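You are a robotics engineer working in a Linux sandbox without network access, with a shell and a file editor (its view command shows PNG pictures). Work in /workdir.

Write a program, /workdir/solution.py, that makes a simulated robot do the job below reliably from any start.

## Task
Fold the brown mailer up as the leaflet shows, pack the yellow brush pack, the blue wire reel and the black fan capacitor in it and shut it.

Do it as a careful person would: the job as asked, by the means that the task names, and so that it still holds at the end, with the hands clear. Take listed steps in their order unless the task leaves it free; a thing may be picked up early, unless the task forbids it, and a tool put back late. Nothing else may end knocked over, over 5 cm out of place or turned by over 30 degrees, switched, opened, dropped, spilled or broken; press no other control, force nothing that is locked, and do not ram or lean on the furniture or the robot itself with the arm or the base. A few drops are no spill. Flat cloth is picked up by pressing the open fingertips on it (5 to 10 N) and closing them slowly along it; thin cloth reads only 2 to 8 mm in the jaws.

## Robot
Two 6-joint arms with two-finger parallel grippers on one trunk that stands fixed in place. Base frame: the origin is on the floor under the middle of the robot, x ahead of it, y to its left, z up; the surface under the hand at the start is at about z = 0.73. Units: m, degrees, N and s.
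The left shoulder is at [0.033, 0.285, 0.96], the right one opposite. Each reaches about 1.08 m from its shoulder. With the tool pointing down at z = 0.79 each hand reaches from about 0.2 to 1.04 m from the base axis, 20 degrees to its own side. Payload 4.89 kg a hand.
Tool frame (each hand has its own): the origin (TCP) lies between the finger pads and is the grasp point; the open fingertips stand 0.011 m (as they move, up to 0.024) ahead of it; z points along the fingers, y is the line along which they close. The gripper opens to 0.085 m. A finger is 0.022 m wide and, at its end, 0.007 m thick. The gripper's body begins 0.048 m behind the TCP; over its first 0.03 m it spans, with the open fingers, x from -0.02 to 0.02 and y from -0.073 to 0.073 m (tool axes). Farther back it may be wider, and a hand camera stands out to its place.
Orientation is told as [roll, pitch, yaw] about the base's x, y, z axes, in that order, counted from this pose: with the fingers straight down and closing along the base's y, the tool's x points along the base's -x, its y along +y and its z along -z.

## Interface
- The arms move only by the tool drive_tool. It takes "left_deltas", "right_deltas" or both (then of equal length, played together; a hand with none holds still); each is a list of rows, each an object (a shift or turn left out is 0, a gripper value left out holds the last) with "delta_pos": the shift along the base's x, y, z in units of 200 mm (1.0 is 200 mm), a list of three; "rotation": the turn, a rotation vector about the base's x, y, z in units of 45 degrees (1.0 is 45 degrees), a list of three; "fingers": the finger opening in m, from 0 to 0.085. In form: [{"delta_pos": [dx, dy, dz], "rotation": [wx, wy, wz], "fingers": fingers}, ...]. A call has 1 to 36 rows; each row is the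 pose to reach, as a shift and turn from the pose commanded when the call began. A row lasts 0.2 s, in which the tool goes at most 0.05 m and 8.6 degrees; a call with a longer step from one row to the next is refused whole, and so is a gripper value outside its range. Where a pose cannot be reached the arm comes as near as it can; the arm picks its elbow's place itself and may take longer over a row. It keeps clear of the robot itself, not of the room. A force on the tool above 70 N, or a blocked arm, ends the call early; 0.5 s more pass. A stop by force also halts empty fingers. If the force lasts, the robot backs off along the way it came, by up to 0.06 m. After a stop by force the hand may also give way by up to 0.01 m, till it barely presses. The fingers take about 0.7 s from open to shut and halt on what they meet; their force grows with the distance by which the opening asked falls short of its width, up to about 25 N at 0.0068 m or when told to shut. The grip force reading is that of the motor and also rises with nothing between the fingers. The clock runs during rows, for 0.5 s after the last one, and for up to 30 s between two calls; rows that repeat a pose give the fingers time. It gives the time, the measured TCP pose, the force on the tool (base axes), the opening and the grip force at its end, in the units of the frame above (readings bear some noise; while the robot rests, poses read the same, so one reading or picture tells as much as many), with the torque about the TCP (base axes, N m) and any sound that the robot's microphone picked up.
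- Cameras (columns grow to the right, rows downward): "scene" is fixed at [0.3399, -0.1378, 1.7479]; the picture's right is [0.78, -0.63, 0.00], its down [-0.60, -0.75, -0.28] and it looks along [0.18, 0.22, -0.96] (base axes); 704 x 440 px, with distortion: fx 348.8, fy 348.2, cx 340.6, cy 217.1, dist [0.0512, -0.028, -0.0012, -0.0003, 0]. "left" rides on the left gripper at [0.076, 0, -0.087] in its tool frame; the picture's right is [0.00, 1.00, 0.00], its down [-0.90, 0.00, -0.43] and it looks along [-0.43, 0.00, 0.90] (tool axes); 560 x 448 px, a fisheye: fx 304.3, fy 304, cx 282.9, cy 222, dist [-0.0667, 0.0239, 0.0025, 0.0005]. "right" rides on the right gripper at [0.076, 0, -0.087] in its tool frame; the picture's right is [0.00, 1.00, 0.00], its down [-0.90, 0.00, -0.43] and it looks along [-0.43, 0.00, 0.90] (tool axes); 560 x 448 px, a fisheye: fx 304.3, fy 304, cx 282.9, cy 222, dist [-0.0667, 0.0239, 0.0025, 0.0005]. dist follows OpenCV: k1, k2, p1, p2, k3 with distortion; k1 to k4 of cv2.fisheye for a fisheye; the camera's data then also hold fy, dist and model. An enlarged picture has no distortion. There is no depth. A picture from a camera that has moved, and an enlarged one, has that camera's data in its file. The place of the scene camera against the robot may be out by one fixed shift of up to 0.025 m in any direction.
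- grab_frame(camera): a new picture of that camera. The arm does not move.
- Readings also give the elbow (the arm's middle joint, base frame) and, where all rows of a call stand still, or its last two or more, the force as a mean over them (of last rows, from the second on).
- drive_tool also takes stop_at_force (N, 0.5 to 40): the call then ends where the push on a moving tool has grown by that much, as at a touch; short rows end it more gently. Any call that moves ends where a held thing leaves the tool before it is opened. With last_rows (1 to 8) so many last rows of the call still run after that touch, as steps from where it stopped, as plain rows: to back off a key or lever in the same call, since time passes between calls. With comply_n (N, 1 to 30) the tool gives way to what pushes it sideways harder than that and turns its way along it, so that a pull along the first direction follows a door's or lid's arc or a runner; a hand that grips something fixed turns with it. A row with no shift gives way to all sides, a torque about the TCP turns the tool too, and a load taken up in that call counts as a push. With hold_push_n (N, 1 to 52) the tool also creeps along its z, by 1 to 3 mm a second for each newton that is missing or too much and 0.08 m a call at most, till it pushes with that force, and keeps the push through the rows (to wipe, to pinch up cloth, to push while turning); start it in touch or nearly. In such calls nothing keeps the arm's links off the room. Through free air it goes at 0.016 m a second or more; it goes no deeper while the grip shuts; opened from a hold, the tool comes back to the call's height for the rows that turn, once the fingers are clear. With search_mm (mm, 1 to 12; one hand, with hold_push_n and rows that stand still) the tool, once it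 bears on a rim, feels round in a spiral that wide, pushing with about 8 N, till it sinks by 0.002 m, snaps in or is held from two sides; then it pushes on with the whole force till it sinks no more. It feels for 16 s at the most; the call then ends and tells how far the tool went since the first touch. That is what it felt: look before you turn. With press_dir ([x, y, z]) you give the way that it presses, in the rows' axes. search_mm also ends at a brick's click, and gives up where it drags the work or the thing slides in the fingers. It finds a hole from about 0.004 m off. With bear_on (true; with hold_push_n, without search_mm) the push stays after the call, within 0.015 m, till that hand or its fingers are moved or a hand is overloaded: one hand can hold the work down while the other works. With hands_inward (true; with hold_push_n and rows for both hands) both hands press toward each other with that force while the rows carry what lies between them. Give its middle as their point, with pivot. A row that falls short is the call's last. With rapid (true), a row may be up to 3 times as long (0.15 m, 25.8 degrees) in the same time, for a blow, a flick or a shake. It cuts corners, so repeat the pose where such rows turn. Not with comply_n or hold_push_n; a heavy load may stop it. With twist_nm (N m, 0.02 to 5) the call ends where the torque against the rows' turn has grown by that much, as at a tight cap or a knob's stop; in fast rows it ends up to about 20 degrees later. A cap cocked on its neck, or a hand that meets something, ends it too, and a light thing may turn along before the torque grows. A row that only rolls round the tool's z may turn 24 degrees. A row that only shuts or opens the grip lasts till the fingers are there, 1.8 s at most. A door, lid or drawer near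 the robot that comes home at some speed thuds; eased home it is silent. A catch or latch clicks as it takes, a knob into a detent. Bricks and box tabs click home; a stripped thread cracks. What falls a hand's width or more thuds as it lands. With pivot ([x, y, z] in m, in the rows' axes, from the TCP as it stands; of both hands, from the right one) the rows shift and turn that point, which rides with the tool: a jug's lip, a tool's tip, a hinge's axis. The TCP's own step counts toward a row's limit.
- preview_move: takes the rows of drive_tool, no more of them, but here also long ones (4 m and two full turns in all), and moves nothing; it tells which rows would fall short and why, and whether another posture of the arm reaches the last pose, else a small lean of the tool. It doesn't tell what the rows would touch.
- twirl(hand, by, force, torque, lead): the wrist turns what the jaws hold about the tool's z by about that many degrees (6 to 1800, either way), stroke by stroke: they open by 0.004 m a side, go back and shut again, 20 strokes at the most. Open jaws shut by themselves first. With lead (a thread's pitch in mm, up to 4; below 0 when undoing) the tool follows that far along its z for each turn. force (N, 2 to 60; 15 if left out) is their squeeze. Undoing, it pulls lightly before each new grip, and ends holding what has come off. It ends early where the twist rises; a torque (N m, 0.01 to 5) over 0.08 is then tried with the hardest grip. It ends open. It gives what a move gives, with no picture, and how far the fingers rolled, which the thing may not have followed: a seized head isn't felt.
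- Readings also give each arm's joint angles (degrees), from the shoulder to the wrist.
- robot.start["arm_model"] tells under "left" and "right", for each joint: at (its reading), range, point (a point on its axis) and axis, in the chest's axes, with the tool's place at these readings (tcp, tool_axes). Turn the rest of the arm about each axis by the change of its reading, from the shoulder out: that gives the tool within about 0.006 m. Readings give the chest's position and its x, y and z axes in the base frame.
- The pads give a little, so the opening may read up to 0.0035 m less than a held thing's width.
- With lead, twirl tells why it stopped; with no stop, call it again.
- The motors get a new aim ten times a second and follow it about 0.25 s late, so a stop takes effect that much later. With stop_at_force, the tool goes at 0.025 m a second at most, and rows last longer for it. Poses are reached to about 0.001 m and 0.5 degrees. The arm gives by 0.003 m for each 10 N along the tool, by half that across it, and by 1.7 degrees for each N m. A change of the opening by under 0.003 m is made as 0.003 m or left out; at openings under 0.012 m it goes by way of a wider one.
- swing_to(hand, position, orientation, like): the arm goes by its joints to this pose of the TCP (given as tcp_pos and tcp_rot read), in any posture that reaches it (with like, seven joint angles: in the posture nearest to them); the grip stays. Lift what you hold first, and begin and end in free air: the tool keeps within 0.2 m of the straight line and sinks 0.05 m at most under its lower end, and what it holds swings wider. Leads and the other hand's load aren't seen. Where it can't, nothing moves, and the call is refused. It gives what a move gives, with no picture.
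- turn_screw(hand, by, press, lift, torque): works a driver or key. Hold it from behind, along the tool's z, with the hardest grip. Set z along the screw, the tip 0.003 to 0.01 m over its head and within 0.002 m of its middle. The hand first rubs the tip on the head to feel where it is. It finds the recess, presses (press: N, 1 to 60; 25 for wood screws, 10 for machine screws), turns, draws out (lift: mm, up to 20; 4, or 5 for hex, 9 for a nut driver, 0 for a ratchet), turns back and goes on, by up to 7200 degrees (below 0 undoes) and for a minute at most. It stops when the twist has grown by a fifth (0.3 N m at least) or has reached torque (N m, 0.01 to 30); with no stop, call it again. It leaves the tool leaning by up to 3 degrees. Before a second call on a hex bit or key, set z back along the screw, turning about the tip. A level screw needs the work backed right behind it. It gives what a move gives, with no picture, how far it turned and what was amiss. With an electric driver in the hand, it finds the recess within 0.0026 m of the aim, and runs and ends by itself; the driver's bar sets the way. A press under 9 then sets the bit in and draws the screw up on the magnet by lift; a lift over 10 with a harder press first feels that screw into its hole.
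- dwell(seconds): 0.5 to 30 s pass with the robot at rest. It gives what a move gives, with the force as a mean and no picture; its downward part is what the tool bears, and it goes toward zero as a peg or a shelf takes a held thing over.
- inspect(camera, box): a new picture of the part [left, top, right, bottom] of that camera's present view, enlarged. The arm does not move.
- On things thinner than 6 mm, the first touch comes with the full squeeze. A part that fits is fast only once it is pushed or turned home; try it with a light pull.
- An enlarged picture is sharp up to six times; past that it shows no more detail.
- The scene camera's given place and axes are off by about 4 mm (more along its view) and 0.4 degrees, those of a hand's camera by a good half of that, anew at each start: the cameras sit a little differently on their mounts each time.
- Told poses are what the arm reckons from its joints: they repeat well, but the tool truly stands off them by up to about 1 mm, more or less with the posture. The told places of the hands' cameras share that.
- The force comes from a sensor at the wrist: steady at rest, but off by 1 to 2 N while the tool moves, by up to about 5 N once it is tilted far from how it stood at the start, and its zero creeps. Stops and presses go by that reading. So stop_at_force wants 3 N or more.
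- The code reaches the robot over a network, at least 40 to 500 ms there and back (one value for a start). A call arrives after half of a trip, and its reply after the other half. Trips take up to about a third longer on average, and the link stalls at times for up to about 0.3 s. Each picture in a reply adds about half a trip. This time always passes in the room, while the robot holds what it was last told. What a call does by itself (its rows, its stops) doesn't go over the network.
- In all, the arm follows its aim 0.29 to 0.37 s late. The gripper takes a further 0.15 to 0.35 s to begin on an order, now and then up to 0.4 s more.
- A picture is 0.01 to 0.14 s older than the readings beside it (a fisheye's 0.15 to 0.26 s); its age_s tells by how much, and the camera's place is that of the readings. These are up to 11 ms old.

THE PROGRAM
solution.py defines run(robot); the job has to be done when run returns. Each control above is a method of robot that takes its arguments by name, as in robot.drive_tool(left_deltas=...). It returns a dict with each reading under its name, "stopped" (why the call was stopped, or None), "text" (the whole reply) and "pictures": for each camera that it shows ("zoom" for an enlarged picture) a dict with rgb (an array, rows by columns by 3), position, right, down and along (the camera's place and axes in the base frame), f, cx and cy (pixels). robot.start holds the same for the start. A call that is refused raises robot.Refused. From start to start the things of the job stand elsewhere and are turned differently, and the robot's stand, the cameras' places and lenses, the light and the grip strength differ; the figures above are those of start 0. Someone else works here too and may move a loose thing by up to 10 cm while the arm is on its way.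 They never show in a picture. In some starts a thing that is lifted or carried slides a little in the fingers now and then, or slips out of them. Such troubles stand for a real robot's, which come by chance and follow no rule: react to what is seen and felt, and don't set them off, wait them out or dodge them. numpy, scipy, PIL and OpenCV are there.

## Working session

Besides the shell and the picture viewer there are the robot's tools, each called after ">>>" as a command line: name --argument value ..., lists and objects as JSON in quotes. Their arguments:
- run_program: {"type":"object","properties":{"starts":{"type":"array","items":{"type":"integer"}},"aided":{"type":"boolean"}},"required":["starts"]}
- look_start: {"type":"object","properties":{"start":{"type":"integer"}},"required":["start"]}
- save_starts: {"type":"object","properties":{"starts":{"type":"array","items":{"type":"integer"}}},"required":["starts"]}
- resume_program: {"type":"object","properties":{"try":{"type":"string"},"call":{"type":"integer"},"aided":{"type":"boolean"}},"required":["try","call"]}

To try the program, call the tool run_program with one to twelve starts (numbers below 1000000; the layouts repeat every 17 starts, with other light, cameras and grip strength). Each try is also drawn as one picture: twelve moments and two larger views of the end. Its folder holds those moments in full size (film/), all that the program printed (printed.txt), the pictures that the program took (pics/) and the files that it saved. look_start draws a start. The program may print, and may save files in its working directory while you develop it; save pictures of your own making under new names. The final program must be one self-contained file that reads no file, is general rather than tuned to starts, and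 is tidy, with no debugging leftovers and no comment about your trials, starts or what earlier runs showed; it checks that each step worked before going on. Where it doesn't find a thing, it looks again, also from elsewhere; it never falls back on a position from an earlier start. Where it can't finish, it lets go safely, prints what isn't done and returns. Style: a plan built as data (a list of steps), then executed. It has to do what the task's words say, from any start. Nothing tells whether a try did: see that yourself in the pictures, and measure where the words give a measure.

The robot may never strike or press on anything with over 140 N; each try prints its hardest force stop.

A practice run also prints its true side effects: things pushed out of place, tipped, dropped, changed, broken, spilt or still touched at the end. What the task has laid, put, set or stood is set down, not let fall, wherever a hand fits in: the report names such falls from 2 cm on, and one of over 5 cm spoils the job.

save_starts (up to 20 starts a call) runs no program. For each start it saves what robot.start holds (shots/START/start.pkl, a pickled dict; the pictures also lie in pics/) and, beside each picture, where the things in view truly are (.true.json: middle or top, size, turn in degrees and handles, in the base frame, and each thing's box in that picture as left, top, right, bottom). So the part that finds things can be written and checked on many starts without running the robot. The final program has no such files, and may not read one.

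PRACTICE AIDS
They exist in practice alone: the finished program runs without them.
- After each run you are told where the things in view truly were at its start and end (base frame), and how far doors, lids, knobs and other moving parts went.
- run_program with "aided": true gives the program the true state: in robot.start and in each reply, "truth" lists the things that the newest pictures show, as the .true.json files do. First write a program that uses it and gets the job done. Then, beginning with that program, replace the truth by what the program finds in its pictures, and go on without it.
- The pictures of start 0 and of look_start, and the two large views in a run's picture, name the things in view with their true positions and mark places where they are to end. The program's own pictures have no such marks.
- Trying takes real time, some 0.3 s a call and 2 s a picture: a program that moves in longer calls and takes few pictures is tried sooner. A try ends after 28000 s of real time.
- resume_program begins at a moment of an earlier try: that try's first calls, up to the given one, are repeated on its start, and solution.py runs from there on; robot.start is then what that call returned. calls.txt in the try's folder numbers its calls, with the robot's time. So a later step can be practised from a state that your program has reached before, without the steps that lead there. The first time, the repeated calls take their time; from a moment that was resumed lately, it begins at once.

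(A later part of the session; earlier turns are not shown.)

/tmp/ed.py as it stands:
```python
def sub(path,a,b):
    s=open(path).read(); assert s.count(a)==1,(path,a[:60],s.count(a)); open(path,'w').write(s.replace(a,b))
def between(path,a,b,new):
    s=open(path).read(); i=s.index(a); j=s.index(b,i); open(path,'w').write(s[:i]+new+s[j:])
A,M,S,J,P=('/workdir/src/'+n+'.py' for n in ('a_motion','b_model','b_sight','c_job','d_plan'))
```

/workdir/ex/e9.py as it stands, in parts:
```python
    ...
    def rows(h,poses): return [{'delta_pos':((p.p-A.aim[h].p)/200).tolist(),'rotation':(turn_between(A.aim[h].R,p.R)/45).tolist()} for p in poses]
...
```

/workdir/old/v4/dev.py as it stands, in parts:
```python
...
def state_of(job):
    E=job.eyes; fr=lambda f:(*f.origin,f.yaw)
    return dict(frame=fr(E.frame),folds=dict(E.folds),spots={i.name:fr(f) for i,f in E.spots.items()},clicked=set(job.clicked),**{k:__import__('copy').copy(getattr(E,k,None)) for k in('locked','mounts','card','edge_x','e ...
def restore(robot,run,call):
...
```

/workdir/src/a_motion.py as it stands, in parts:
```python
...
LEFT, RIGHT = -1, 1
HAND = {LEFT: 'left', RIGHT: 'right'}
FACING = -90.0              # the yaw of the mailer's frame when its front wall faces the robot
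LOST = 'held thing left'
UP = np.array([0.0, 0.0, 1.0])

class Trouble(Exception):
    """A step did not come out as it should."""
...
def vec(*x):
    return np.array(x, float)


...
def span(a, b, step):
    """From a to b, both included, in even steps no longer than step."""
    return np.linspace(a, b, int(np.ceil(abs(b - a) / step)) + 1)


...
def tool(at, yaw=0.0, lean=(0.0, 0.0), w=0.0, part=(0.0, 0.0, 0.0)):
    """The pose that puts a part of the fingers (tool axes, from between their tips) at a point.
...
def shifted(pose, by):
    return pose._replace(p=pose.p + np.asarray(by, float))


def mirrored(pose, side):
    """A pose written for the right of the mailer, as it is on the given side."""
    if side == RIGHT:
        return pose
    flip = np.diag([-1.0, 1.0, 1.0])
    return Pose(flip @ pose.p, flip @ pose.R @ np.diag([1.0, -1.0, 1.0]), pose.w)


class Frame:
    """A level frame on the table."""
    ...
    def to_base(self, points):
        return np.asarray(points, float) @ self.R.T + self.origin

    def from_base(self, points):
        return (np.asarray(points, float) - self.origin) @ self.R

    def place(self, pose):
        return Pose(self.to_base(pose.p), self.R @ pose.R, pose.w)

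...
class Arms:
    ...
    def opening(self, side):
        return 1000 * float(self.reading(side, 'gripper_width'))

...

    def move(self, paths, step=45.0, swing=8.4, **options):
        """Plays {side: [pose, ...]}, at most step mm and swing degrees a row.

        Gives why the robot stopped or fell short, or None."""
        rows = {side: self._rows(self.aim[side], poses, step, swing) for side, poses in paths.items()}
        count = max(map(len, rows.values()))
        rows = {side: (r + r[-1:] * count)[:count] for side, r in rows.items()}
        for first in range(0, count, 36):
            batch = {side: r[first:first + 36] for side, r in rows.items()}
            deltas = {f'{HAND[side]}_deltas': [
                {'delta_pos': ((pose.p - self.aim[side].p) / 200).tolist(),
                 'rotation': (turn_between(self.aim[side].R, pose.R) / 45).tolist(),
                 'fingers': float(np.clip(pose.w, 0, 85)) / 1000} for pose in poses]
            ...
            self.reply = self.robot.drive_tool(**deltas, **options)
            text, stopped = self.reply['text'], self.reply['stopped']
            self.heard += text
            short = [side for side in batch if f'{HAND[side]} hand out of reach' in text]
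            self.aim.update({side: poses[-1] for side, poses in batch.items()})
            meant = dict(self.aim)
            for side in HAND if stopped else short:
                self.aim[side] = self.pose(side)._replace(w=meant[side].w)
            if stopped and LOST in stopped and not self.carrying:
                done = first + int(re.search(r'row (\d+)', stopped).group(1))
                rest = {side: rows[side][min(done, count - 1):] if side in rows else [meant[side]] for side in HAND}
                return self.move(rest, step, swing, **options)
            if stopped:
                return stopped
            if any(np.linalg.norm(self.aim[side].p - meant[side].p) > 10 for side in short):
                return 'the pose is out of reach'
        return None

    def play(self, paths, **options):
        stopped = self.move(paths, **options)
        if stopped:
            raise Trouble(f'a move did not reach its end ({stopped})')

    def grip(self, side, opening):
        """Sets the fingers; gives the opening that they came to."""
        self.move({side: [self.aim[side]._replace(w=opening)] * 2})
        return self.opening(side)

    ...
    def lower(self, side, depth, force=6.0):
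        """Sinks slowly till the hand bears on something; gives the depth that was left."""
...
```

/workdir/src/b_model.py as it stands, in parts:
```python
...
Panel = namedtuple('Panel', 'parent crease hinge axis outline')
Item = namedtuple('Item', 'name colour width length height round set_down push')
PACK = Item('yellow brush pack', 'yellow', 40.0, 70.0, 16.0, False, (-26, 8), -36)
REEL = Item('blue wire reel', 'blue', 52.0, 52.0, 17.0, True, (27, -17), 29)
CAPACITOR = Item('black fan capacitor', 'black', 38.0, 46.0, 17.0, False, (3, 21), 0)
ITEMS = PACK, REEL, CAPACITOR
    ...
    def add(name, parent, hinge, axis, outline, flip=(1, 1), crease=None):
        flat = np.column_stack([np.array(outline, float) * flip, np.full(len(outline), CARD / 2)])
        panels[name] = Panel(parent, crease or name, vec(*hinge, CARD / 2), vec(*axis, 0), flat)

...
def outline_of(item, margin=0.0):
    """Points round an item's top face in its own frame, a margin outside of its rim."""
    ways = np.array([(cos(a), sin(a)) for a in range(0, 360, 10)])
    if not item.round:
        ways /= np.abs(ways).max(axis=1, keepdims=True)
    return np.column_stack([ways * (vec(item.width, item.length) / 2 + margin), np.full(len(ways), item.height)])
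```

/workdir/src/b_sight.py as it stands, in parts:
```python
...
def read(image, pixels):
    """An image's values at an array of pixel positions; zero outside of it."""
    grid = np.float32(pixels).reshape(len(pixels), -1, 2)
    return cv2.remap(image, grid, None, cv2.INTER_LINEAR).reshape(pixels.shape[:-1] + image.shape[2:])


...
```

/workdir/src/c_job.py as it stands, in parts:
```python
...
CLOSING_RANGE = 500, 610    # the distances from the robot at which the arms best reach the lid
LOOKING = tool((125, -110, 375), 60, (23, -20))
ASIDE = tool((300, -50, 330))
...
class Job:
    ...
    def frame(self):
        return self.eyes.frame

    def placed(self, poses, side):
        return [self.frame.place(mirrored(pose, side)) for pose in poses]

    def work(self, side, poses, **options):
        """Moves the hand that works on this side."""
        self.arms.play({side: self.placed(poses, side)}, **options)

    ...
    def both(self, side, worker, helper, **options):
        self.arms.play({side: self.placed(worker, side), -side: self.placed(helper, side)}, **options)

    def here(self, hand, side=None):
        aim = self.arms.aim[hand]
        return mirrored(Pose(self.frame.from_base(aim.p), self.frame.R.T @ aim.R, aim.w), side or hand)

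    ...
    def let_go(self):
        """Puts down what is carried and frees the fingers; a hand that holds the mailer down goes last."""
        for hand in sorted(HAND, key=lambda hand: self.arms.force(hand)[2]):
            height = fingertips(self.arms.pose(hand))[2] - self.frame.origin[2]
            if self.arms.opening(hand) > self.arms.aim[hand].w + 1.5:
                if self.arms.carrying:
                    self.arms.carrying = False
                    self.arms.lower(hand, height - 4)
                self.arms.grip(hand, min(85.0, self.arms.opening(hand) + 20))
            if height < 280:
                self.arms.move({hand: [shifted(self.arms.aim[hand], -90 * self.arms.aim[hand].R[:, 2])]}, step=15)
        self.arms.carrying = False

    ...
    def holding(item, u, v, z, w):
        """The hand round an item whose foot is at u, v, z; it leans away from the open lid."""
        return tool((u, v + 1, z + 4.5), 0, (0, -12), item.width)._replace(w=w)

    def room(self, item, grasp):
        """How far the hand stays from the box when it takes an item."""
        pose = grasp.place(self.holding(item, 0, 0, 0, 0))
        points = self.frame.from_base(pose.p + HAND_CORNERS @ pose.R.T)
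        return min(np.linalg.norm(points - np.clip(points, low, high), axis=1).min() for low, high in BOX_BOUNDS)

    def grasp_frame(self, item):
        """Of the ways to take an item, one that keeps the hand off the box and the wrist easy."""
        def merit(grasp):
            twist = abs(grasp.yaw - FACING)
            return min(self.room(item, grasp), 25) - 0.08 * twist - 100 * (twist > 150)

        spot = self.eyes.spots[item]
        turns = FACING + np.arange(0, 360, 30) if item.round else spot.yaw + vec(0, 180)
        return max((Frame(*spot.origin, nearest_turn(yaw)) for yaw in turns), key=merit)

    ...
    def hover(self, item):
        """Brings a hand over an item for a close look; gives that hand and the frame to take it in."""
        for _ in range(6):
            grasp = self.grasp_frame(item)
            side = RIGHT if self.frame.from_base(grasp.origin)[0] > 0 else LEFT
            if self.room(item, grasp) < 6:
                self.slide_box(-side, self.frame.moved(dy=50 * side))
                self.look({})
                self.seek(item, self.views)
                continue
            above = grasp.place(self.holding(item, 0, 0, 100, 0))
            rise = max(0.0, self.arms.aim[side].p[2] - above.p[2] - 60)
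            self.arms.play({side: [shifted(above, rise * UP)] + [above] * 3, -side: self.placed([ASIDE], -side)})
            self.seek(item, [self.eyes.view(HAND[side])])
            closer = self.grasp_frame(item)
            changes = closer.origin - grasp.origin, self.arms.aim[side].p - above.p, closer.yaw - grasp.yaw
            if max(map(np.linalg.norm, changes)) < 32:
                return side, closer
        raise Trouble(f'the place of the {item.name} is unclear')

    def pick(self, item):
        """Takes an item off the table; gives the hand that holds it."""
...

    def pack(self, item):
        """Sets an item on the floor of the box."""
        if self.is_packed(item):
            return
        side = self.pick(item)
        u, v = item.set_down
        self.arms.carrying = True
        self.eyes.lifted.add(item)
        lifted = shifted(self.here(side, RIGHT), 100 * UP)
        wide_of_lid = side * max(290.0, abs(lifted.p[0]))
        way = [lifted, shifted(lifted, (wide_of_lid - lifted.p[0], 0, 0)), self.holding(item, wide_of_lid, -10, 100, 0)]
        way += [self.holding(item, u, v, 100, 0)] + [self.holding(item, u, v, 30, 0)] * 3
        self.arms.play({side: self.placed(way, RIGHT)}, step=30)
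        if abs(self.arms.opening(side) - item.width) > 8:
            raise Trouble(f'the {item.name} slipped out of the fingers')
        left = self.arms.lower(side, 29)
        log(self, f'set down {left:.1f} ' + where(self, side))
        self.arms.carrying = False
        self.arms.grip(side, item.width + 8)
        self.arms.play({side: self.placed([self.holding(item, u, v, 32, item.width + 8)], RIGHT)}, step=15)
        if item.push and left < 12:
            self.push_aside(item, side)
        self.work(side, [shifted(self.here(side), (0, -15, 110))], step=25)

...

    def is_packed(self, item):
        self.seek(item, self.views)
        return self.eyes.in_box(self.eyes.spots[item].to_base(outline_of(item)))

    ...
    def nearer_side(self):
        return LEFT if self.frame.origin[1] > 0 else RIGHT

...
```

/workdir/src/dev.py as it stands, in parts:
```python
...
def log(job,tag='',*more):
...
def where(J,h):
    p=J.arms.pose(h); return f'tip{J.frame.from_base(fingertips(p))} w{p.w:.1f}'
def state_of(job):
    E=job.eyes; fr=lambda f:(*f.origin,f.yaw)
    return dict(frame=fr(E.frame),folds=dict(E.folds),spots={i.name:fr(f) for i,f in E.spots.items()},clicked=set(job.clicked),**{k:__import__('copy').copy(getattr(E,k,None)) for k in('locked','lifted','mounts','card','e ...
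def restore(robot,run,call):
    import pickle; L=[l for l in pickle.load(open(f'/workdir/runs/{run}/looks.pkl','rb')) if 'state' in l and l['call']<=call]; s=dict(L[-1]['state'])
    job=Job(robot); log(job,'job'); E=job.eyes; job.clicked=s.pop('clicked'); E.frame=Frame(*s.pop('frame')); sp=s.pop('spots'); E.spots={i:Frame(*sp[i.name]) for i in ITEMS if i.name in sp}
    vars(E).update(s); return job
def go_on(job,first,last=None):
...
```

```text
truly, at the end (base frame, m): brown mailer middle [0.61, 0.006, 0.731], turned -90.0 degrees; yellow brush pack middle [0.617, -0.306, 0.738], turned 54.0 degrees; brown mailer inside top [0.614, 0.006, 0.733], turned -90.0 degrees; blue wire reel middle [0.79, -0.274, 0.738], turned 4.0 degrees; black fan capacitor middle [0.682, 0.325, 0.738], turned 142.0 degrees; brown mailer tuck flap middle [0.679, 0.006, 0.962], turned to 1.1 degrees (shut 90.0, open 0.0); brown mailer right lid wing middle [0.676, -0.113, 0.867], turned to 0.9 degrees (shut 90.0, open 0.0); brown mailer left lid wing middle [0.676, 0.126, 0.867], turned to 0.0 degrees (shut 90.0, open 0.0); brown mailer right wall top middle [0.609, -0.094, 0.804], turned to 92.7 degrees (shut 90.0, open 0.0); brown mailer left wall top middle [0.61, 0.106, 0.804], turned to 92.9 degrees (shut 90.0, open 0.0); brown mailer lid middle [0.676, 0.006, 0.867], turned to -1.0 degrees (shut 90.0, open 0.0); brown mailer right outer wall middle [0.609, -0.097, 0.768], turned to 89.6 degrees (shut 90.0, open 0.0); brown mailer right inner wall middle [0.609, -0.09, 0.768], turned to 86.7 degrees (shut 90.0, open 0.0); brown mailer left outer wall middle [0.61, 0.11, 0.768], turned to 89.6 degrees (shut 90.0, open 0.0); brown mailer left inner wall middle [0.61, 0.103, 0.768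], turned to 86.5 degrees (shut 90.0, open 0.0); brown mailer front wall middle [0.545, 0.006, 0.768], turned to 89.3 degrees (shut 90.0, open 0.0)
truly, parts that move: brown mailer front wall turns from 90 (shut) to 0 (open) degrees: 0 at the start, -5 to 147.6 on the way, 89.3 at the end; brown mailer left front ear turns from 90 (shut) to 0 (open) degrees: -0 at the start, -29.9 to 153.3 on the way, 89.6 at the end; brown mailer right inner wall turns from 90 (shut) to 0 (open) degrees: 0 at the start, -0.1 to 109.1 on the way, 86.7 at the end; brown mailer right lid wing turns from 90 (shut) to 0 (open) degrees: 0 at the start, 0 to 1.1 on the way, 0.9 at the end; brown mailer right back ear turns from 90 (shut) to 0 (open) degrees: 0 at the start, -1.1 to 154.4 on the way, 89.6 at the end; brown mailer right wall top turns from 90 (shut) to 0 (open) degrees: 0 at the start, 0 to 99 on the way, 92.7 at the end; brown mailer right front ear turns from 90 (shut) to 0 (open) degrees: -0 at the start, -29.9 to 154 on the way, 89.6 at the end; brown mailer left outer wall turns from 90 (shut) to 0 (open) degrees: 0 at the start, -0.5 to 90.4 on the way, 89.6 at the end
pack the yellow brush pack: a move did not reach its end (stopped in row 5 (right hand): the held thing left the tool; the commanded pose is now the measured one)
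Traceback (most recent call last):
  File "solution.py", line 1401, in run
    if not carry_out(job, step):
           ~~~~~~~~~^^^^^^^^^^^
  File "solution.py", line 1493, in carry_out
    def carry_out(job,step): return _co(job,step,3)
                                    ~~~^^^^^^^^^^^^
  File "solution.py", line 1392, in carry_out
    if goes_well(verify, step) and (ran or step.folds):
       ~~~~~~~~~^^^^^^^^^^^^^^
  File "solution.py", line 1381, in goes_well
    action(job, *arguments)
    ~~~~~~^^^^^^^^^^^^^^^^^
  File "solution.py", line 1369, in verify
    log(job, step.title.upper())
    ~~~^^^^^^^^^^^^^^^^^^^^^^^^^
  File "solution.py", line 1476, in log
    pickle.dump(DEV['looks'],open('looks.pkl','wb'))
    ~~~~~~~~~~~^^^^^^^^^^^^^^^^^^^^^^^^^^^^^^^^^^^^^
_pickle.PicklingError: Can't pickle <class '<run_path>.Item'>: import of module '<run_path>' failed

start 129: the program crashed; ended at 516 s after 227 calls; force stops 0; side effects: none; picture: runs/040_start129/film.png
truly, at the start (base frame, m): brown mailer middle [0.639, 0.03, 0.731], turned -58.0 degrees; yellow brush pack middle [0.553, -0.37, 0.738], turned 121.0 degrees; brown mailer inside top [0.642, 0.032, 0.733], turned -58.0 degrees; blue wire reel middle [0.683, -0.349, 0.738], turned -57.0 degrees; black fan capacitor middle [0.612, 0.301, 0.738], turned -101.0 degrees; brown mailer left wall top middle [0.544, 0.182, 0.731], turned to 0.0 degrees (shut 90.0, open 0.0); brown mailer left outer wall middle [0.565, 0.149, 0.731], turned to 0.0 degrees (shut 90.0, open 0.0); brown mailer left inner wall middle [0.523, 0.216, 0.731], turned to 0.0 degrees (shut 90.0, open 0.0); brown mailer left front ear middle [0.487, 0.087, 0.731], turned to -0.0 degrees (shut 90.0, open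 0.0); brown mailer left back ear middle [0.655, 0.192, 0.731], turned to 0.0 degrees (shut 90.0, open 0.0); brown mailer right front ear middle [0.623, -0.132, 0.731], turned to -0.0 degrees (shut 90.0, open 0.0); brown mailer front wall middle [0.554, -0.023, 0.731], turned to 0.0 degrees (shut 90.0, open 0.0); brown mailer right inner wall middle [0.755, -0.156, 0.731], turned to 0.0 degrees (shut 90.0, open 0.0); brown mailer back wall middle [0.724, 0.083, 0.731], turned to -0.0 degrees (shut 90.0, open 0.0); brown mailer right wall top middle [0.734, -0.122, 0.731], turned to 0.0 degrees (shut 90.0, open 0.0); brown mailer left lid wing middle [0.745, 0.237, 0.731], turned to 0.0 degrees (shut 90.0, open 0.0)
truly, at the end (base frame, m): brown mailer middle [0.571, 0.0, 0.731], turned -90.0 degrees; yellow brush pack middle [0.581, 0.058, 0.741], turned 91.0 degrees; brown mailer inside top [0.575, 0.0, 0.733], turned -90.0 degrees; blue wire reel middle [0.683, -0.349, 0.738], turned -57.0 degrees; black fan capacitor middle [0.612, 0.301, 0.738], turned -101.0 degrees; brown mailer tuck flap middle [0.64, -0.001, 0.962], turned to 1.0 degrees (shut 90.0, open 0.0); brown mailer right lid wing middle [0.637, -0.12, 0.867], turned to 0.9 degrees (shut 90.0, open 0.0); brown mailer left lid wing middle [0.638, 0.119, 0.867], turned to 0.0 degrees (shut 90.0, open 0.0); brown mailer left wall top middle [0.571, 0.1, 0.804], turned to 92.9 degrees (shut 90.0, open 0.0); brown mailer right wall top middle [0.571, -0.101, 0.805], turned to 90.0 degrees (shut 90.0, open 0.0); brown mailer lid middle [0.638, -0.001, 0.867], turned to -0.9 degrees (shut 90.0, open 0.0); brown mailer left outer wall middle [0.571, 0.103, 0.768], turned to 89.6 degrees (shut 90.0, open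 0.0); brown mailer right outer wall middle [0.571, -0.104, 0.768], turned to 89.6 degrees (shut 90.0, open 0.0); brown mailer left inner wall middle [0.571, 0.096, 0.768], turned to 86.5 degrees (shut 90.0, open 0.0); brown mailer right inner wall middle [0.571, -0.097, 0.769], turned to 89.5 degrees (shut 90.0, open 0.0); brown mailer front wall middle [0.507, 0.0, 0.768], turned to 89.4 degrees (shut 90.0, open 0.0)
truly, parts that move: brown mailer left wall top turns from 90 (shut) to 0 (open) degrees: 0 at the start, -0.4 to 99.5 on the way, 92.9 at the end; brown mailer left outer wall turns from 90 (shut) to 0 (open) degrees: 0 at the start, -0.2 to 90.4 on the way, 89.6 at the end; brown mailer left inner wall turns from 90 (shut) to 0 (open) degrees: 0 at the start, -0.1 to 109.6 on the way, 86.5 at the end; brown mailer left front ear turns from 90 (shut) to 0 (open) degrees: -0 at the start, -27.9 to 153.9 on the way, 89.6 at the end; brown mailer left back ear turns from 90 (shut) to 0 (open) degrees: 0 at the start, -3.8 to 155.9 on the way, 89.6 at the end; brown mailer right front ear turns from 90 (shut) to 0 (open) degrees: -0 at the start, -27.9 to 153.4 on the way, 89.6 at the end; brown mailer front wall turns from 90 (shut) to 0 (open) degrees: 0 at the start, -4.7 to 147.2 on the way, 89.4 at the end; brown mailer right inner wall turns from 90 (shut) to 0 (open) degrees: 0 at the start, 0 to 109.3 on the way, 89.5 at the end
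Traceback (most recent call last):
  File "solution.py", line 1401, in run
    if not carry_out(job, step):
           ~~~~~~~~~^^^^^^^^^^^
  File "solution.py", line 1493, in carry_out
    def carry_out(job,step): return _co(job,step,3)
                                    ~~~^^^^^^^^^^^^
  File "solution.py", line 1392, in carry_out
    if goes_well(verify, step) and (ran or step.folds):
       ~~~~~~~~~^^^^^^^^^^^^^^
  File "solution.py", line 1381, in goes_well
    action(job, *arguments)
    ~~~~~~^^^^^^^^^^^^^^^^^
  File "solution.py", line 1369, in verify
    log(job, step.title.upper())
    ~~~^^^^^^^^^^^^^^^^^^^^^^^^^
  File "solution.py", line 1476, in log
    pickle.dump(DEV['looks'],open('looks.pkl','wb'))
    ~~~~~~~~~~~^^^^^^^^^^^^^^^^^^^^^^^^^^^^^^^^^^^^^
_pickle.PicklingError: Can't pickle <class '<run_path>.Item'>: import of module '<run_path>' failed

start 130: the program crashed; ended at 479 s after 217 calls; force stops 0; side effects: none; picture: runs/040_start130/film.png
truly, at the start (base frame, m): brown mailer middle [0.701, -0.071, 0.731], turned -100.0 degrees; yellow brush pack middle [0.733, -0.365, 0.738], turned -115.0 degrees; brown mailer inside top [0.705, -0.071, 0.733], turned -100.0 degrees; blue wire reel middle [0.822, -0.321, 0.738], turned 150.0 degrees; black fan capacitor middle [0.707, 0.337, 0.738], turned 116.0 degrees; brown mailer left front ear middle [0.625, 0.073, 0.731], turned to -0.0 degrees (shut 90.0, open 0.0); brown mailer left wall top middle [0.732, 0.106, 0.731], turned to 0.0 degrees (shut 90.0, open 0.0); brown mailer left inner wall middle [0.739, 0.145, 0.731], turned to 0.0 degrees (shut 90.0, open 0.0); brown mailer left outer wall middle [0.725, 0.067, 0.731], turned to 0.0 degrees (shut 90.0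, open 0.0); brown mailer front wall middle [0.602, -0.054, 0.731], turned to 0.0 degrees (shut 90.0, open 0.0); brown mailer right inner wall middle [0.664, -0.287, 0.731], turned to 0.0 degrees (shut 90.0, open 0.0); brown mailer right front ear middle [0.581, -0.181, 0.731], turned to -0.0 degrees (shut 90.0, open 0.0); brown mailer right wall top middle [0.67, -0.248, 0.731], turned to 0.0 degrees (shut 90.0, open 0.0); brown mailer right outer wall middle [0.677, -0.209, 0.731], turned to 0.0 degrees (shut 90.0, open 0.0); brown mailer left back ear middle [0.821, 0.039, 0.731], turned to 0.0 degrees (shut 90.0, open 0.0); brown mailer right back ear middle [0.777, -0.215, 0.731], turned to 0.0 degrees (shut 90.0, open 0.0)
truly, at the end (base frame, m): brown mailer middle [0.625, 0.004, 0.731], turned -90.0 degrees; yellow brush pack middle [0.632, 0.063, 0.741], turned -89.0 degrees; brown mailer inside top [0.629, 0.004, 0.733], turned -90.0 degrees; blue wire reel middle [0.822, -0.321, 0.738], turned 150.0 degrees; black fan capacitor middle [0.707, 0.337, 0.738], turned 116.0 degrees; brown mailer tuck flap middle [0.693, 0.004, 0.962], turned to 1.1 degrees (shut 90.0, open 0.0); brown mailer left lid wing middle [0.691, 0.124, 0.867], turned to 0.0 degrees (shut 90.0, open 0.0); brown mailer right lid wing middle [0.691, -0.115, 0.867], turned to 0.9 degrees (shut 90.0, open 0.0); brown mailer left wall top middle [0.624, 0.104, 0.804], turned to 93.1 degrees (shut 90.0, open 0.0); brown mailer right wall top middle [0.625, -0.096, 0.804], turned to 92.9 degrees (shut 90.0, open 0.0); brown mailer lid middle [0.691, 0.004, 0.867], turned to -1.0 degrees (shut 90.0, open 0.0); brown mailer left outer wall middle [0.624, 0.108, 0.768], turned to 89.6 degrees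 (shut 90.0, open 0.0); brown mailer right outer wall middle [0.625, -0.099, 0.768], turned to 89.6 degrees (shut 90.0, open 0.0); brown mailer left inner wall middle [0.625, 0.101, 0.768], turned to 86.4 degrees (shut 90.0, open 0.0); brown mailer right inner wall middle [0.625, -0.092, 0.768], turned to 86.5 degrees (shut 90.0, open 0.0); brown mailer front wall middle [0.56, 0.004, 0.768], turned to 89.4 degrees (shut 90.0, open 0.0)
truly, parts that move: brown mailer left front ear turns from 90 (shut) to 0 (open) degrees: -0 at the start, -26.4 to 153.6 on the way, 89.6 at the end; brown mailer left wall top turns from 90 (shut) to 0 (open) degrees: 0 at the start, -0.4 to 99.6 on the way, 93.1 at the end; brown mailer left inner wall turns from 90 (shut) to 0 (open) degrees: 0 at the start, 0 to 107.9 on the way, 86.4 at the end; brown mailer left outer wall turns from 90 (shut) to 0 (open) degrees: 0 at the start, -0.1 to 90.4 on the way, 89.6 at the end; brown mailer front wall turns from 90 (shut) to 0 (open) degrees: 0 at the start, -4.8 to 146 on the way, 89.4 at the end; brown mailer right inner wall turns from 90 (shut) to 0 (open) degrees: 0 at the start, 0 to 108.8 on the way, 86.5 at the end; brown mailer right front ear turns from 90 (shut) to 0 (open) degrees: -0 at the start, -26.4 to 152.9 on the way, 89.6 at the end; brown mailer right wall top turns from 90 (shut) to 0 (open) degrees: 0 at the start, 0 to 98.9 on the way, 92.9 at the end
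Traceback (most recent call last):
  File "solution.py", line 1401, in run
    if not carry_out(job, step):
           ~~~~~~~~~^^^^^^^^^^^
  File "solution.py", line 1493, in carry_out
    def carry_out(job,step): return _co(job,step,3)
                                    ~~~^^^^^^^^^^^^
  File "solution.py", line 1392, in carry_out
    if goes_well(verify, step) and (ran or step.folds):
       ~~~~~~~~~^^^^^^^^^^^^^^
  File "solution.py", line 1381, in goes_well
    action(job, *arguments)
    ~~~~~~^^^^^^^^^^^^^^^^^
  File "solution.py", line 1369, in verify
    log(job, step.title.upper())
    ~~~^^^^^^^^^^^^^^^^^^^^^^^^^
  File "solution.py", line 1476, in log
    pickle.dump(DEV['looks'],open('looks.pkl','wb'))
    ~~~~~~~~~~~^^^^^^^^^^^^^^^^^^^^^^^^^^^^^^^^^^^^^
_pickle.PicklingError: Can't pickle <class '<run_path>.Item'>: import of module '<run_path>' failed

start 131: the program crashed; ended at 514 s after 214 calls; force stops 0; side effects: none; picture: runs/040_start131/film.png
truly, at the start (base frame, m): brown mailer middle [0.596, -0.042, 0.731], turned -74.0 degrees; yellow brush pack middle [0.544, -0.395, 0.738], turned 166.0 degrees; brown mailer inside top [0.6, -0.041, 0.733], turned -74.0 degrees; blue wire reel middle [0.695, -0.379, 0.738], turned 114.0 degrees; black fan capacitor middle [0.574, 0.334, 0.738], turned 114.0 degrees; brown mailer left lid wing middle [0.755, 0.129, 0.731], turned to 0.0 degrees (shut 90.0, open 0.0); brown mailer left back ear middle [0.655, 0.11, 0.731], turned to 0.0 degrees (shut 90.0, open 0.0); brown mailer left inner wall middle [0.535, 0.169, 0.731], turned to 0.0 degrees (shut 90.0, open 0.0); brown mailer left wall top middle [0.546, 0.131, 0.731], turned to 0.0 degrees (shut 90.0, open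 0.0); brown mailer left outer wall middle [0.557, 0.093, 0.731], turned to 0.0 degrees (shut 90.0, open 0.0); brown mailer right inner wall middle [0.657, -0.252, 0.731], turned to 0.0 degrees (shut 90.0, open 0.0); brown mailer right wall top middle [0.646, -0.215, 0.731], turned to 0.0 degrees (shut 90.0, open 0.0); brown mailer lid middle [0.787, 0.014, 0.731], turned to -0.0 degrees (shut 90.0, open 0.0); brown mailer back wall middle [0.693, -0.014, 0.731], turned to -0.0 degrees (shut 90.0, open 0.0); brown mailer right outer wall middle [0.635, -0.176, 0.731], turned to 0.0 degrees (shut 90.0, open 0.0); brown mailer tuck flap middle [0.879, 0.04, 0.731], turned to -0.0 degrees (shut 90.0, open 0.0)
truly, at the end (base frame, m): brown mailer middle [0.524, 0.004, 0.731], turned -90.0 degrees; yellow brush pack middle [0.533, 0.063, 0.741], turned 91.0 degrees; brown mailer inside top [0.528, 0.004, 0.733], turned -90.0 degrees; blue wire reel middle [0.695, -0.379, 0.738], turned 114.0 degrees; black fan capacitor middle [0.574, 0.334, 0.738], turned 114.0 degrees; brown mailer tuck flap middle [0.593, 0.004, 0.962], turned to 1.1 degrees (shut 90.0, open 0.0); brown mailer left lid wing middle [0.59, 0.124, 0.867], turned to 0.0 degrees (shut 90.0, open 0.0); brown mailer right lid wing middle [0.591, -0.115, 0.867], turned to 0.3 degrees (shut 90.0, open 0.0); brown mailer left wall top middle [0.523, 0.104, 0.804], turned to 91.9 degrees (shut 90.0, open 0.0); brown mailer right wall top middle [0.524, -0.096, 0.804], turned to 91.9 degrees (shut 90.0, open 0.0); brown mailer lid middle [0.591, 0.004, 0.867], turned to -1.0 degrees (shut 90.0, open 0.0); brown mailer left outer wall middle [0.523, 0.107, 0.768], turned to 89.6 degrees (shut 90.0, open 0.0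); brown mailer right outer wall middle [0.524, -0.1, 0.768], turned to 89.6 degrees (shut 90.0, open 0.0); brown mailer left inner wall middle [0.523, 0.1, 0.768], turned to 87.6 degrees (shut 90.0, open 0.0); brown mailer right inner wall middle [0.524, -0.092, 0.768], turned to 87.6 degrees (shut 90.0, open 0.0); brown mailer front wall middle [0.459, 0.004, 0.768], turned to 89.3 degrees (shut 90.0, open 0.0)
truly, parts that move: brown mailer left lid wing turns from 90 (shut) to 0 (open) degrees: 0 at the start, 0 to 0 on the way, 0 at the end; brown mailer left back ear turns from 90 (shut) to 0 (open) degrees: 0 at the start, -3.5 to 153.3 on the way, 89.6 at the end; brown mailer left inner wall turns from 90 (shut) to 0 (open) degrees: 0 at the start, 0 to 108.7 on the way, 87.6 at the end; brown mailer left wall top turns from 90 (shut) to 0 (open) degrees: 0 at the start, -0.8 to 99.4 on the way, 91.9 at the end; brown mailer left outer wall turns from 90 (shut) to 0 (open) degrees: 0 at the start, 0 to 90.3 on the way, 89.6 at the end; brown mailer right inner wall turns from 90 (shut) to 0 (open) degrees: 0 at the start, 0 to 109.4 on the way, 87.6 at the end; brown mailer right wall top turns from 90 (shut) to 0 (open) degrees: 0 at the start, 0 to 99.3 on the way, 91.9 at the end; brown mailer lid turns from 90 (shut) to 0 (open) degrees: -0 at the start, -7.7 to 17.6 on the way, -1 at the end
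Traceback (most recent call last):
  File "solution.py", line 1401, in run
    if not carry_out(job, step):
           ~~~~~~~~~^^^^^^^^^^^
  File "solution.py", line 1493, in carry_out
    def carry_out(job,step): return _co(job,step,3)
                                    ~~~^^^^^^^^^^^^
  File "solution.py", line 1392, in carry_out
    if goes_well(verify, step) and (ran or step.folds):
       ~~~~~~~~~^^^^^^^^^^^^^^
  File "solution.py", line 1381, in goes_well
    action(job, *arguments)
    ~~~~~~^^^^^^^^^^^^^^^^^
  File "solution.py", line 1369, in verify
    log(job, step.title.upper())
    ~~~^^^^^^^^^^^^^^^^^^^^^^^^^
  File "solution.py", line 1476, in log
    pickle.dump(DEV['looks'],open('looks.pkl','wb'))
    ~~~~~~~~~~~^^^^^^^^^^^^^^^^^^^^^^^^^^^^^^^^^^^^^
_pickle.PicklingError: Can't pickle <class '<run_path>.Item'>: import of module '<run_path>' failed
```

```bash
cd /workdir; python3 - <<'E'
exec(open('/tmp/ed.py').read())
D='/workdir/src/dev.py'
sub(D,"for k in('locked','lifted','mounts'","for k in('locked','mounts'")
sub(D,"clicked=set(job.clicked),","clicked=set(job.clicked),lifted_names=[i.name for i in E.lifted],")
sub(D,"    vars(E).update(s); return job","    E.lifted={i for i in ITEMS if i.name in s.get('lifted_names',[])}; vars(E).update(s); return job")
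E
for s in 123 128; do grep -A20 "SLIDE THE BOX" runs/040_start$s/log.txt | cut -c1-250; done; grep -A32 "RAISE THE RIGHT OUTER" runs/040_start126/log.txt | cut -c1-1100; grep -h "lid eased" -A1 runs/040*/log.txt | cut -c1-120
```

```text
446 #185 SLIDE THE BOX BACK FROM THE TABLE'S EDGE:  | 502 40 -90  
      ~ 0.78 0 x-1.8 lw-4.0 rw-4.5
      ~yellow err [-2.7  7. ] -1 0.54@506,-261
      ~yellow err [-1.7  0.2] 0 0.82@507,-268
      ~yellow err [0.3 1.1] -1 0.82@509,-267
      ~yellow err [-1.6  0.3] 0 0.82@507,-268
      ~yellow err [0.2 1.2] -1 0.81@509,-267
      ~yellow err [-1.6 -0.1] -1 0.82@507,-268
482 #198 gripped tip[306.8   8.    4.9] w39.9:  | 502 40 -90  
pack the yellow brush pack: a move did not reach its end (stopped in row 33 (right hand): the held thing left the tool; the commanded pose is now the measured one)
489 #199 TROUBLE:  | 502 40 -90  
    ! stopped in row 33 (right hand): the held thing left the tool
494 #203 PACK THE YELLOW BRUSH PACK:  | 502 40 -90  pack [-26.   7.  12.] 180 t0; reel [255. 102.   9.] -46 t0; capacitor [-355.   88.    9.] 196 t0
      ~ 0.77 0 x-2.0 lw-4.0 rw-4.5
484 #222 SLIDE THE BOX BACK FROM THE TABLE'S EDGE:  | 610 6 -90  
      ~ 0.81 0 lw-4.0 rw-4.9
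      ~yellow err [-0.4  5.9] 0 0.52@614,-305
      ~yellow err [1.3 0.8] 0 0.83@615,-310
496 #227 gripped tip[317.9   6.6   4.5] w40.0:  | 610 6 -90  
pack the yellow brush pack: a move did not reach its end (stopped in row 5 (right hand): the held thing left the tool; the commanded pose is now the measured one)
498 #228 TROUBLE:  | 610 6 -90  
    ! stopped in row 5 (right hand): the held thing left the tool
515 #237 PACK THE YELLOW BRUSH PACK:  | 610 6 -90  pack [312.   7.   9.] 144 t0; reel [280. 180.   9.] 94 t0; capacitor [-319.   72.    9.] 232 t0
      ~ 0.79 0 lw-4.0
    ! stopped in row 30 (right hand): the force on the tool changed by as much as was asked / stopped in row 3 (right hand): the force on the tool changed by as much as was asked
332 #145 RAISE THE RIGHT OUTER WALL: F=88 rt=1 ri=1 | 527 9 -89  
      ~ 0.87 0 
345 #152 back wall held 24 1.3: B=85 lbe=92 | 527 9 -89 L[1 -3 12] R[3 0 0] 
352 #154 pushed: rt=70 ri=11 | 527 10 -89 L[1 -3 11] R[4 0 2] 
355 #155 rolled: rt=99 ri=14 | 526 10 -89 L[1 -3 11] R[2 0 3] 
358 #157 rolled: rt=97 ri=48 | 527 9 -89 L[1 -4 12] R[4 0 3] 
    ! stopped in row 7 (right hand): the held thing left the tool
   HARD clock: 361.6 | left_tcp_pos: [0.5592, 0.1103, 0.8242] | left_tcp_rot: [30.3, -0.2, -88.5] | left_contact_force: [-0.3, -1.1, 2.6] | left_wrist_torque: [0.12, -0.15, 0.05] | left_gripper_width: 0.0 | left_finger_force: 0.0 | left_joint angles: [23.7, 28.3, 0.0, 124.2, 180.4, 102.2, -67.8] | left_elbow: [0.242, 0.3329, 1.3342] | right_tcp_pos: [0.5288, -0.0822, 0.7663] | right_tcp_rot: [1.0, 0.1, 1.0] | right_contact_force: [-0.2, -1.6, 0.5] | right_wrist_torque: [0.15, -0.16, -0.04] | right_gripper_width: 0.0196 | right_finger_force: 10.7 | right_joint angles: [21.9, 31.8, 0.0, 111.2, 143.3, 89.0, 20.9] | right_elbow: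 [0.2648, -0.33, 1.321] | right joints allow a turn about the tool's z of: [150.0, -190.0] | chest position: [0.0001, -0.0001, 0.96] | chest axes: [[1.0, 0.0, 0.0], [0.0, 1.0, 0.0], [0.0, 0.0, 1.0]] | stops so far: 1, the hardest at 70 N | stopped in row 5 (left hand): the force on the tool passed its limit at 70 N (the readings are from after the stop); the commanded pose is now the measured one 
   BEFORE clock: 359.9 | left_tcp_pos: [0.5601, 0.1108, 0.8236] | left_tcp_rot: [30.2, -0.1, -88.4] | left_contact_force: [-2.3, 0.3, 10.9] | left_wrist_torque: [0.03, -0.04, 0.0] | left_gripper_width: 0.0 | left_finger_force: 26.0 | left_joint angles: [23.6, 28.4, 0.0, 124.0, 180.2, 102.3, -67.8] | left_elbow: [0.243, 0.332, 1.334] | right_tcp_pos: [0.529, -0.0781, 0.767] | right_tcp_rot: [0.1, -0.4, 1.3] | right_contact_force: [-2.5, -8.8, 13.4] | right_wrist_torque: [0.2, -0.17, -0.11] | right_gripper_width: 0.0376 | right_finger_force: 5.0 | right_joint angles: [22.8, 32.1, 0.0, 110.5, 143.0, 90.0, 21.4] | right_elbow: [0.2659, -0.3259, 1.32] | right joints allow a turn about the tool's z of: [150.0, -190.0] | chest position: [-0.0003, -0.0003, 0.96] | chest axes: [[1.0, 0.0, 0.0005], [0.0, 1.0, 0.0002], [-0.0005, -0.0002, 1.0]]
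roll down the right inner wall: a move did not reach its end (stopped in row 5 (left hand): the force on the tool passed its limit at 70 N (the readings are from after the stop); the commanded pose is now the measured one)
362 #159 TROUBLE: rt=76 ri=95 | 527 14 -90 L[1 0 3] 
    ! stopped in row 5 (left hand): the force on the tool passed its limit at 70 N (the readings are from after the stop)
370 #165 ROLL DOWN THE RIGHT INNER WALL: lid=4 | 527 14 -90  
      ~ 0.85 0 tuck-5.0 lw-4.0 rw-4.6
roll down the right inner wall: the tabs did not click into their slots
370 #165 TROUBLE:  | 527 14 -90  
384 #172 back wall held 4 2.2: B=88 lbe=90 rt=56 | 527 14 -90 L[0 -3 12] R[3 -1 1] 
389 #173 pushed: rbe=89 ro=88 ri=55 | 527 14 -90 L[-1 -3 11] R[5 -2 0] 
392 #174 rolled: lbe=92 rt=63 ri=59 | 528 16 -91 L[0 -2 10] R[3 -2 2] 
394 #175 rolled: lbe=95 rt=78 ri=74 | 528 18 -91 L[0 -2 10] 
400 #178 squeezed tip[98.7  1.  10.3] w9.6: lbe=93 lo=39 ro=90 rt=69 ri=111 | 529 17 -91 L[2 -2 10] R[-2 3 -1] 
    ! stopped in row 10 (right hand): the held thing left the tool
407 #182 palm 20 tip[100.2   0.2  13.1] w9.6: lbe=89 rt=71 ri=109 | 529 15 -91 L[2 -2 9] R[4 0 19] 
412 #185 palm 35 tip[99.9  0.6 15.5] w9.6: rt=78 ri=103 | 530 15 -91 L[1 -1 9] R[6 -4 32] 
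419 #190 palm 50 tip[100.3   1.1  10.6] w9.6: rt=84 ri=96 | 530 15 -90 L[0 -1 9] R[7 -4 44] 
    ! heard: click, click
421 #191 latched: ri=94 | 530 15 -91 L[0 -1 10] 
435 #199 seated tip[ 97.3 -10.3  75.3] w0.0: B=91 rt=93 ri=88 | 530 15 -91 R[1 -4 25] 
440 #203 ROLL DOWN THE RIGHT INNER WALL:  | 530 15 -91  
      ~ 0.88 0 tuck-4.9 lw-4.0
456 #208 lid eased: B=86 lid=-8 | 530 16 -90  
466 #212 pushed: lo=90 lt=70 li=11 | 529 16 -90 L[0 2 5] R[3 -1 1] 
468 #213 rolled: lt=100 li=14 | 529 16 -90 L[0 0 5] 
366 #160 lid eased: B=86 lid=-8 | 624 1 -90 R[0 2 1] 
376 #164 pushed: lbe=91 lo=90 lt=69 li=12 | 623 1 -89 L[-2 0 -3] 
--
379 #152 lid eased: B=87 lid=-8 | 426 41 -90 L[0 -3 0] 
390 #156 pushed: lbe=90 lo=90 lt=72 li=10 | 425 41 -89 L[-4 -1 4] 
--
456 #208 lid eased: B=86 lid=-8 | 530 16 -90  
466 #212 pushed: lo=90 lt=70 li=11 | 529 16 -90 L[0 2 5] R[3 -1 1] 
--
437 #168 lid eased: B=86 lid=-8 | 483 2 -89  
448 #172 pushed: lbe=92 lo=90 lt=73 li=10 | 482 2 -89  
--
426 #193 lid eased: B=86 lid=-8 | 581 5 -90 L[-2 -2 -2] 
438 #197 pushed: lbe=91 lo=90 lt=72 li=11 | 580 5 -90  
--
416 #177 lid eased: B=86 lid=-8 | 531 2 -89  
426 #181 pushed: lo=90 lt=71 li=11 | 530 2 -89 R[2 1 1] 
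--
380 #167 lid eased: B=86 lid=-8 | 625 4 -90 L[1 -3 3] 
390 #171 pushed: lbe=91 lo=90 lt=73 li=10 | 624 4 -90 L[1 -1 4] 
--
402 #163 lid eased: B=86 lid=-8 | 484 3 -89 L[0 -3 -1] 
413 #167 pushed: lbe=90 lo=90 lt=68 li=12 | 483 2 -89 L[0 -1 4] 
```

```bash
cd /workdir; cat > /tmp/e2.py <<'E'
exec(open('/tmp/ed.py').read())
between(A,'''    def move(self, paths,''','''        rows = {side: self._rows''','''    def move(self, paths, step=45.0, swing=8.4, jolts=1, **options):
        """Plays {side: [pose, ...]}, at most step mm and swing degrees a row. It goes on where
        only the card has left the fingers, or the resting hand has felt a passing jolt.

        Gives why the robot stopped or fell short, or None."""
''')
between(A,'''            if stopped and LOST in stopped and not self.carrying:''','''            if stopped:
                return stopped''','''            resting = [side for side in HAND if side not in paths]
            jolted = any(f'{HAND[side]} hand): {OVERLOAD}' in (stopped or '') for side in resting)
            if (jolted and jolts) or (LOST in (stopped or '') and not self.carrying):
                done = min(first + int(re.search(r'row (\\d+)', stopped).group(1)), count - 1)
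                for side in resting:
                    self.move({side: [meant[side]]})
                return self.move({side: rows[side][done:] for side in rows}, step, swing, jolts - jolted, **options)
''')
sub(A,"LOST = 'held thing left'\n","LOST, OVERLOAD = 'held thing left', 'the force on the tool passed its limit'\n")
sub(M,"set_down push')","set_down')"); sub(M,"(-26, 8), -36)","(-26, 8))"); sub(M,"(27, -17), 29)","(27, -17))"); sub(M,"(3, 21), 0)","(3, 21))")
between(J,'''            if self.arms.opening(hand) > self.arms.aim[hand].w + 1.5:''','''            if height < 280:''','''            if self.arms.grip(hand, self.arms.aim[hand].w) > self.arms.aim[hand].w + 1.5:
                if self.arms.carrying:
                    self.arms.lower(hand, height - 4)
                self.arms.grip(hand, min(85.0, self.arms.opening(hand) + 20))
''')
between(J,'''    def grasp_frame(self, item):''','''        spot = self.eyes.spots[item]
        turns''','''    def grasp_frame(self, item, former):
        """Of the ways to take an item, one that keeps the hand off the box and the wrist easy."""
        def merit(grasp):
            twist = abs(grasp.yaw - FACING)
            return min(self.room(item, grasp), 25) - 0.08 * twist - 100 * (twist > 150) - 0.03 * abs(grasp.yaw - former.yaw)

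''')
sub(J,'''        for _ in range(6):
            grasp = self.grasp_frame(item)
''','''        closer = self.frame
        for _ in range(6):
            grasp = self.grasp_frame(item, closer)
''')
sub(J,"closer = self.grasp_frame(item)\n","closer = self.grasp_frame(item, grasp)\n")
between(J,'''    def pack(self, item):''','''    def is_packed(self, item):''','''    def put_in(self, item):
        """Sets an item on the floor of the box, and leaves the hand just over it."""
        side = self.pick(item)
        u, v = item.set_down
        if item != PACK and self.in_mailer(PACK)[:, 0].mean() > 0:
            u = -u
        self.arms.carrying = True
        self.eyes.lifted.add(item)
        lifted = shifted(self.here(side, RIGHT), 100 * UP)
        wide_of_lid = side * max(290.0, abs(lifted.p[0]))
        way = [lifted, shifted(lifted, (wide_of_lid - lifted.p[0], 0, 0)), self.holding(item, wide_of_lid, -10, 100, 0)]
        way += [self.holding(item, u, v, 100, 0)] + [self.holding(item, u, v, 30, 0)] * 3
        self.arms.play({side: self.placed(way, RIGHT)}, step=30)
        if abs(self.arms.opening(side) - item.width) > 8:
            raise Trouble(f'the {item.name} slipped out of the fingers')
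        self.arms.lower(side, 29)
        log(self, 'set down ' + where(self, side))
        self.arms.carrying = False
        self.arms.grip(side, item.width + 8)
        self.eyes.spots[item] = Frame(*self.frame.to_base((u, v, 0)), self.frame.yaw)
        self.arms.play({side: self.placed([self.holding(item, u, v, 32, item.width + 8)], RIGHT)}, step=15)
        return side

    def in_mailer(self, item):
        """An item's outline in the mailer's frame."""
        return self.frame.from_base(self.eyes.spots[item].to_base(outline_of(item)))

    def push_aside(self, item, side, from_above):
        """Makes room for the next item with the shut fingers."""
        def beside(pushed, z):
            tip = vec(way * (max(near - 14.5, -36) + pushed), np.clip(v, -20, 22), z)
            return self.frame.place(tool(tip, 0, (0, -12)))

        u, v, _ = self.in_mailer(item).mean(axis=0)
        way = RIGHT if u > 0 else LEFT
        near, far = np.quantile(way * self.in_mailer(item)[:, 0], (0, 1))
        if far > FLOOR_HALF_WIDTH - 8:
            return
        self.arms.play({side: [beside(0, 130)] * from_above + [beside(0, 38)] * 4 + [beside(-4, 38)] + [beside(-4, 27)] * 2})
        if self.arms.lower(side, 19.5) < 4:
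            pushes = [*span(0, FLOOR_HALF_WIDTH - far, 6), FLOOR_HALF_WIDTH - far]
            self.arms.play({side: [beside(pushed, 7.5) for pushed in pushes] + [beside(pushes[-1] - 4, z) for z in (9, 38)]}, step=15)

    def pack(self, item):
        fell_in = self.is_packed(item)
        side = self.nearer_side() if fell_in else self.put_in(item)
        if fell_in:
            self.both(side, [tool((60, -40, 200), 0, (0, -12))], [mirrored(ASIDE, LEFT)])
        if item != ITEMS[-1]:
            self.push_aside(item, side, fell_in)
        self.work(side, [shifted(self.here(side), (0, -15, 110))], step=25)

''')
sub(J,"LOOKING = tool(","FLOOR_HALF_WIDTH = 82.0      # the part of the box's floor that the lid's wings stay clear of\nLOOKING = tool(")
E
python3 /tmp/e2.py; grep -n "def let_go" -A14 src/c_job.py; grep -n "def move" -A40 src/a_motion.py
```

```text
68:    def let_go(self):
69-        """Puts down what is carried and frees the fingers; a hand that holds the mailer down goes last."""
70-        for hand in sorted(HAND, key=lambda hand: self.arms.force(hand)[2]):
71-            height = fingertips(self.arms.pose(hand))[2] - self.frame.origin[2]
72-            if self.arms.grip(hand, self.arms.aim[hand].w) > self.arms.aim[hand].w + 1.5:
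73-                if self.arms.carrying:
74-                    self.arms.lower(hand, height - 4)
75-                self.arms.grip(hand, min(85.0, self.arms.opening(hand) + 20))
76-            if height < 280:
77-                self.arms.move({hand: [shifted(self.arms.aim[hand], -90 * self.arms.aim[hand].R[:, 2])]}, step=15)
78-        self.arms.carrying = False
79-
80-    # Getting ready ---------------------------------------------------------------------------
81-
82-    def find_blank(self):
128:    def moved(self, dx=0.0, dy=0.0, dz=0.0, turned=0.0):
129-        return Frame(*(self.origin + vec(dx, dy, dz)), self.yaw + turned)
130-
131-
132-class Arms:
133-    """Drives both hands through poses given in the base frame."""
134-
135-    def __init__(self, robot):
136-        self.robot, self.reply = robot, robot.start
137-        self.aim = {side: self.pose(side) for side in HAND}
138-        self.heard, self.carrying = '', False
139-
140-    def reading(self, side, name):
141-        return np.asarray(self.reply[f'{HAND[side]}_{name}'], float)
142-
143-    def opening(self, side):
144-        return 1000 * float(self.reading(side, 'gripper_width'))
145-
146-    def pose(self, side):
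147-        R = Rotation.from_euler('xyz', self.reading(side, 'tcp_rot'), degrees=True).as_matrix()
148-        opening = float(np.clip(self.opening(side), 0, 85))
149-        return Pose(1000 * self.reading(side, 'tcp_pos'), R @ TOOL_DOWN_BASE, opening)
150-
151-    def force(self, side):
152-        return self.reading(side, 'contact_force')
153-
154-    def _rows(self, start, poses, step, swing):
155-        rows = []
156-        for goal in poses:
157-            rotation = turn_between(start.R, goal.R)
158-            n = max(1, int(np.ceil(max(np.linalg.norm(goal.p - start.p) / step,
159-                                       np.linalg.norm(rotation) / swing) - 1e-6)))
160-            rows += [Pose(start.p + (goal.p - start.p) * k / n, turn(rotation * k / n) @ start.R,
161-                          start.w + (goal.w - start.w) * k / n) for k in range(1, n + 1)]
162-            start = goal
163-        return rows
164-
165:    def move(self, paths, step=45.0, swing=8.4, jolts=1, **options):
166-        """Plays {side: [pose, ...]}, at most step mm and swing degrees a row. It goes on where
167-        only the card has left the fingers, or the resting hand has felt a passing jolt.
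168-
169-        Gives why the robot stopped or fell short, or None."""
170-        rows = {side: self._rows(self.aim[side], poses, step, swing) for side, poses in paths.items()}
171-        count = max(map(len, rows.values()))
172-        rows = {side: (r + r[-1:] * count)[:count] for side, r in rows.items()}
173-        for first in range(0, count, 36):
174-            batch = {side: r[first:first + 36] for side, r in rows.items()}
175-            deltas = {f'{HAND[side]}_deltas': [
176-                {'delta_pos': ((pose.p - self.aim[side].p) / 200).tolist(),
177-                 'rotation': (turn_between(self.aim[side].R, pose.R) / 45).tolist(),
178-                 'fingers': float(np.clip(pose.w, 0, 85)) / 1000} for pose in poses]
179-                for side, poses in batch.items()}
180-            self.reply = self.robot.drive_tool(**deltas, **options)
181-            text, stopped = self.reply['text'], self.reply['stopped']
182-            self.heard += text
183-            short = [side for side in batch if f'{HAND[side]} hand out of reach' in text]
184-            self.aim.update({side: poses[-1] for side, poses in batch.items()})
185-            meant = dict(self.aim)
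186-            for side in HAND if stopped else short:
187-                self.aim[side] = self.pose(side)._replace(w=meant[side].w)
188-            resting = [side for side in HAND if side not in paths]
189-            jolted = any(f'{HAND[side]} hand): {OVERLOAD}' in (stopped or '') for side in resting)
190-            if (jolted and jolts) or (LOST in (stopped or '') and not self.carrying):
191-                done = min(first + int(re.search(r'row (\d+)', stopped).group(1)), count - 1)
192-                for side in resting:
193-                    self.move({side: [meant[side]]})
194-                return self.move({side: rows[side][done:] for side in rows}, step, swing, jolts - jolted, **options)
195-            if stopped:
196-                return stopped
197-            if any(np.linalg.norm(self.aim[side].p - meant[side].p) > 10 for side in short):
198-                return 'the pose is out of reach'
199-        return None
200-
201-    def play(self, paths, **options):
202-        stopped = self.move(paths, **options)
203-        if stopped:
204-            raise Trouble(f'a move did not reach its end ({stopped})')
205-
```

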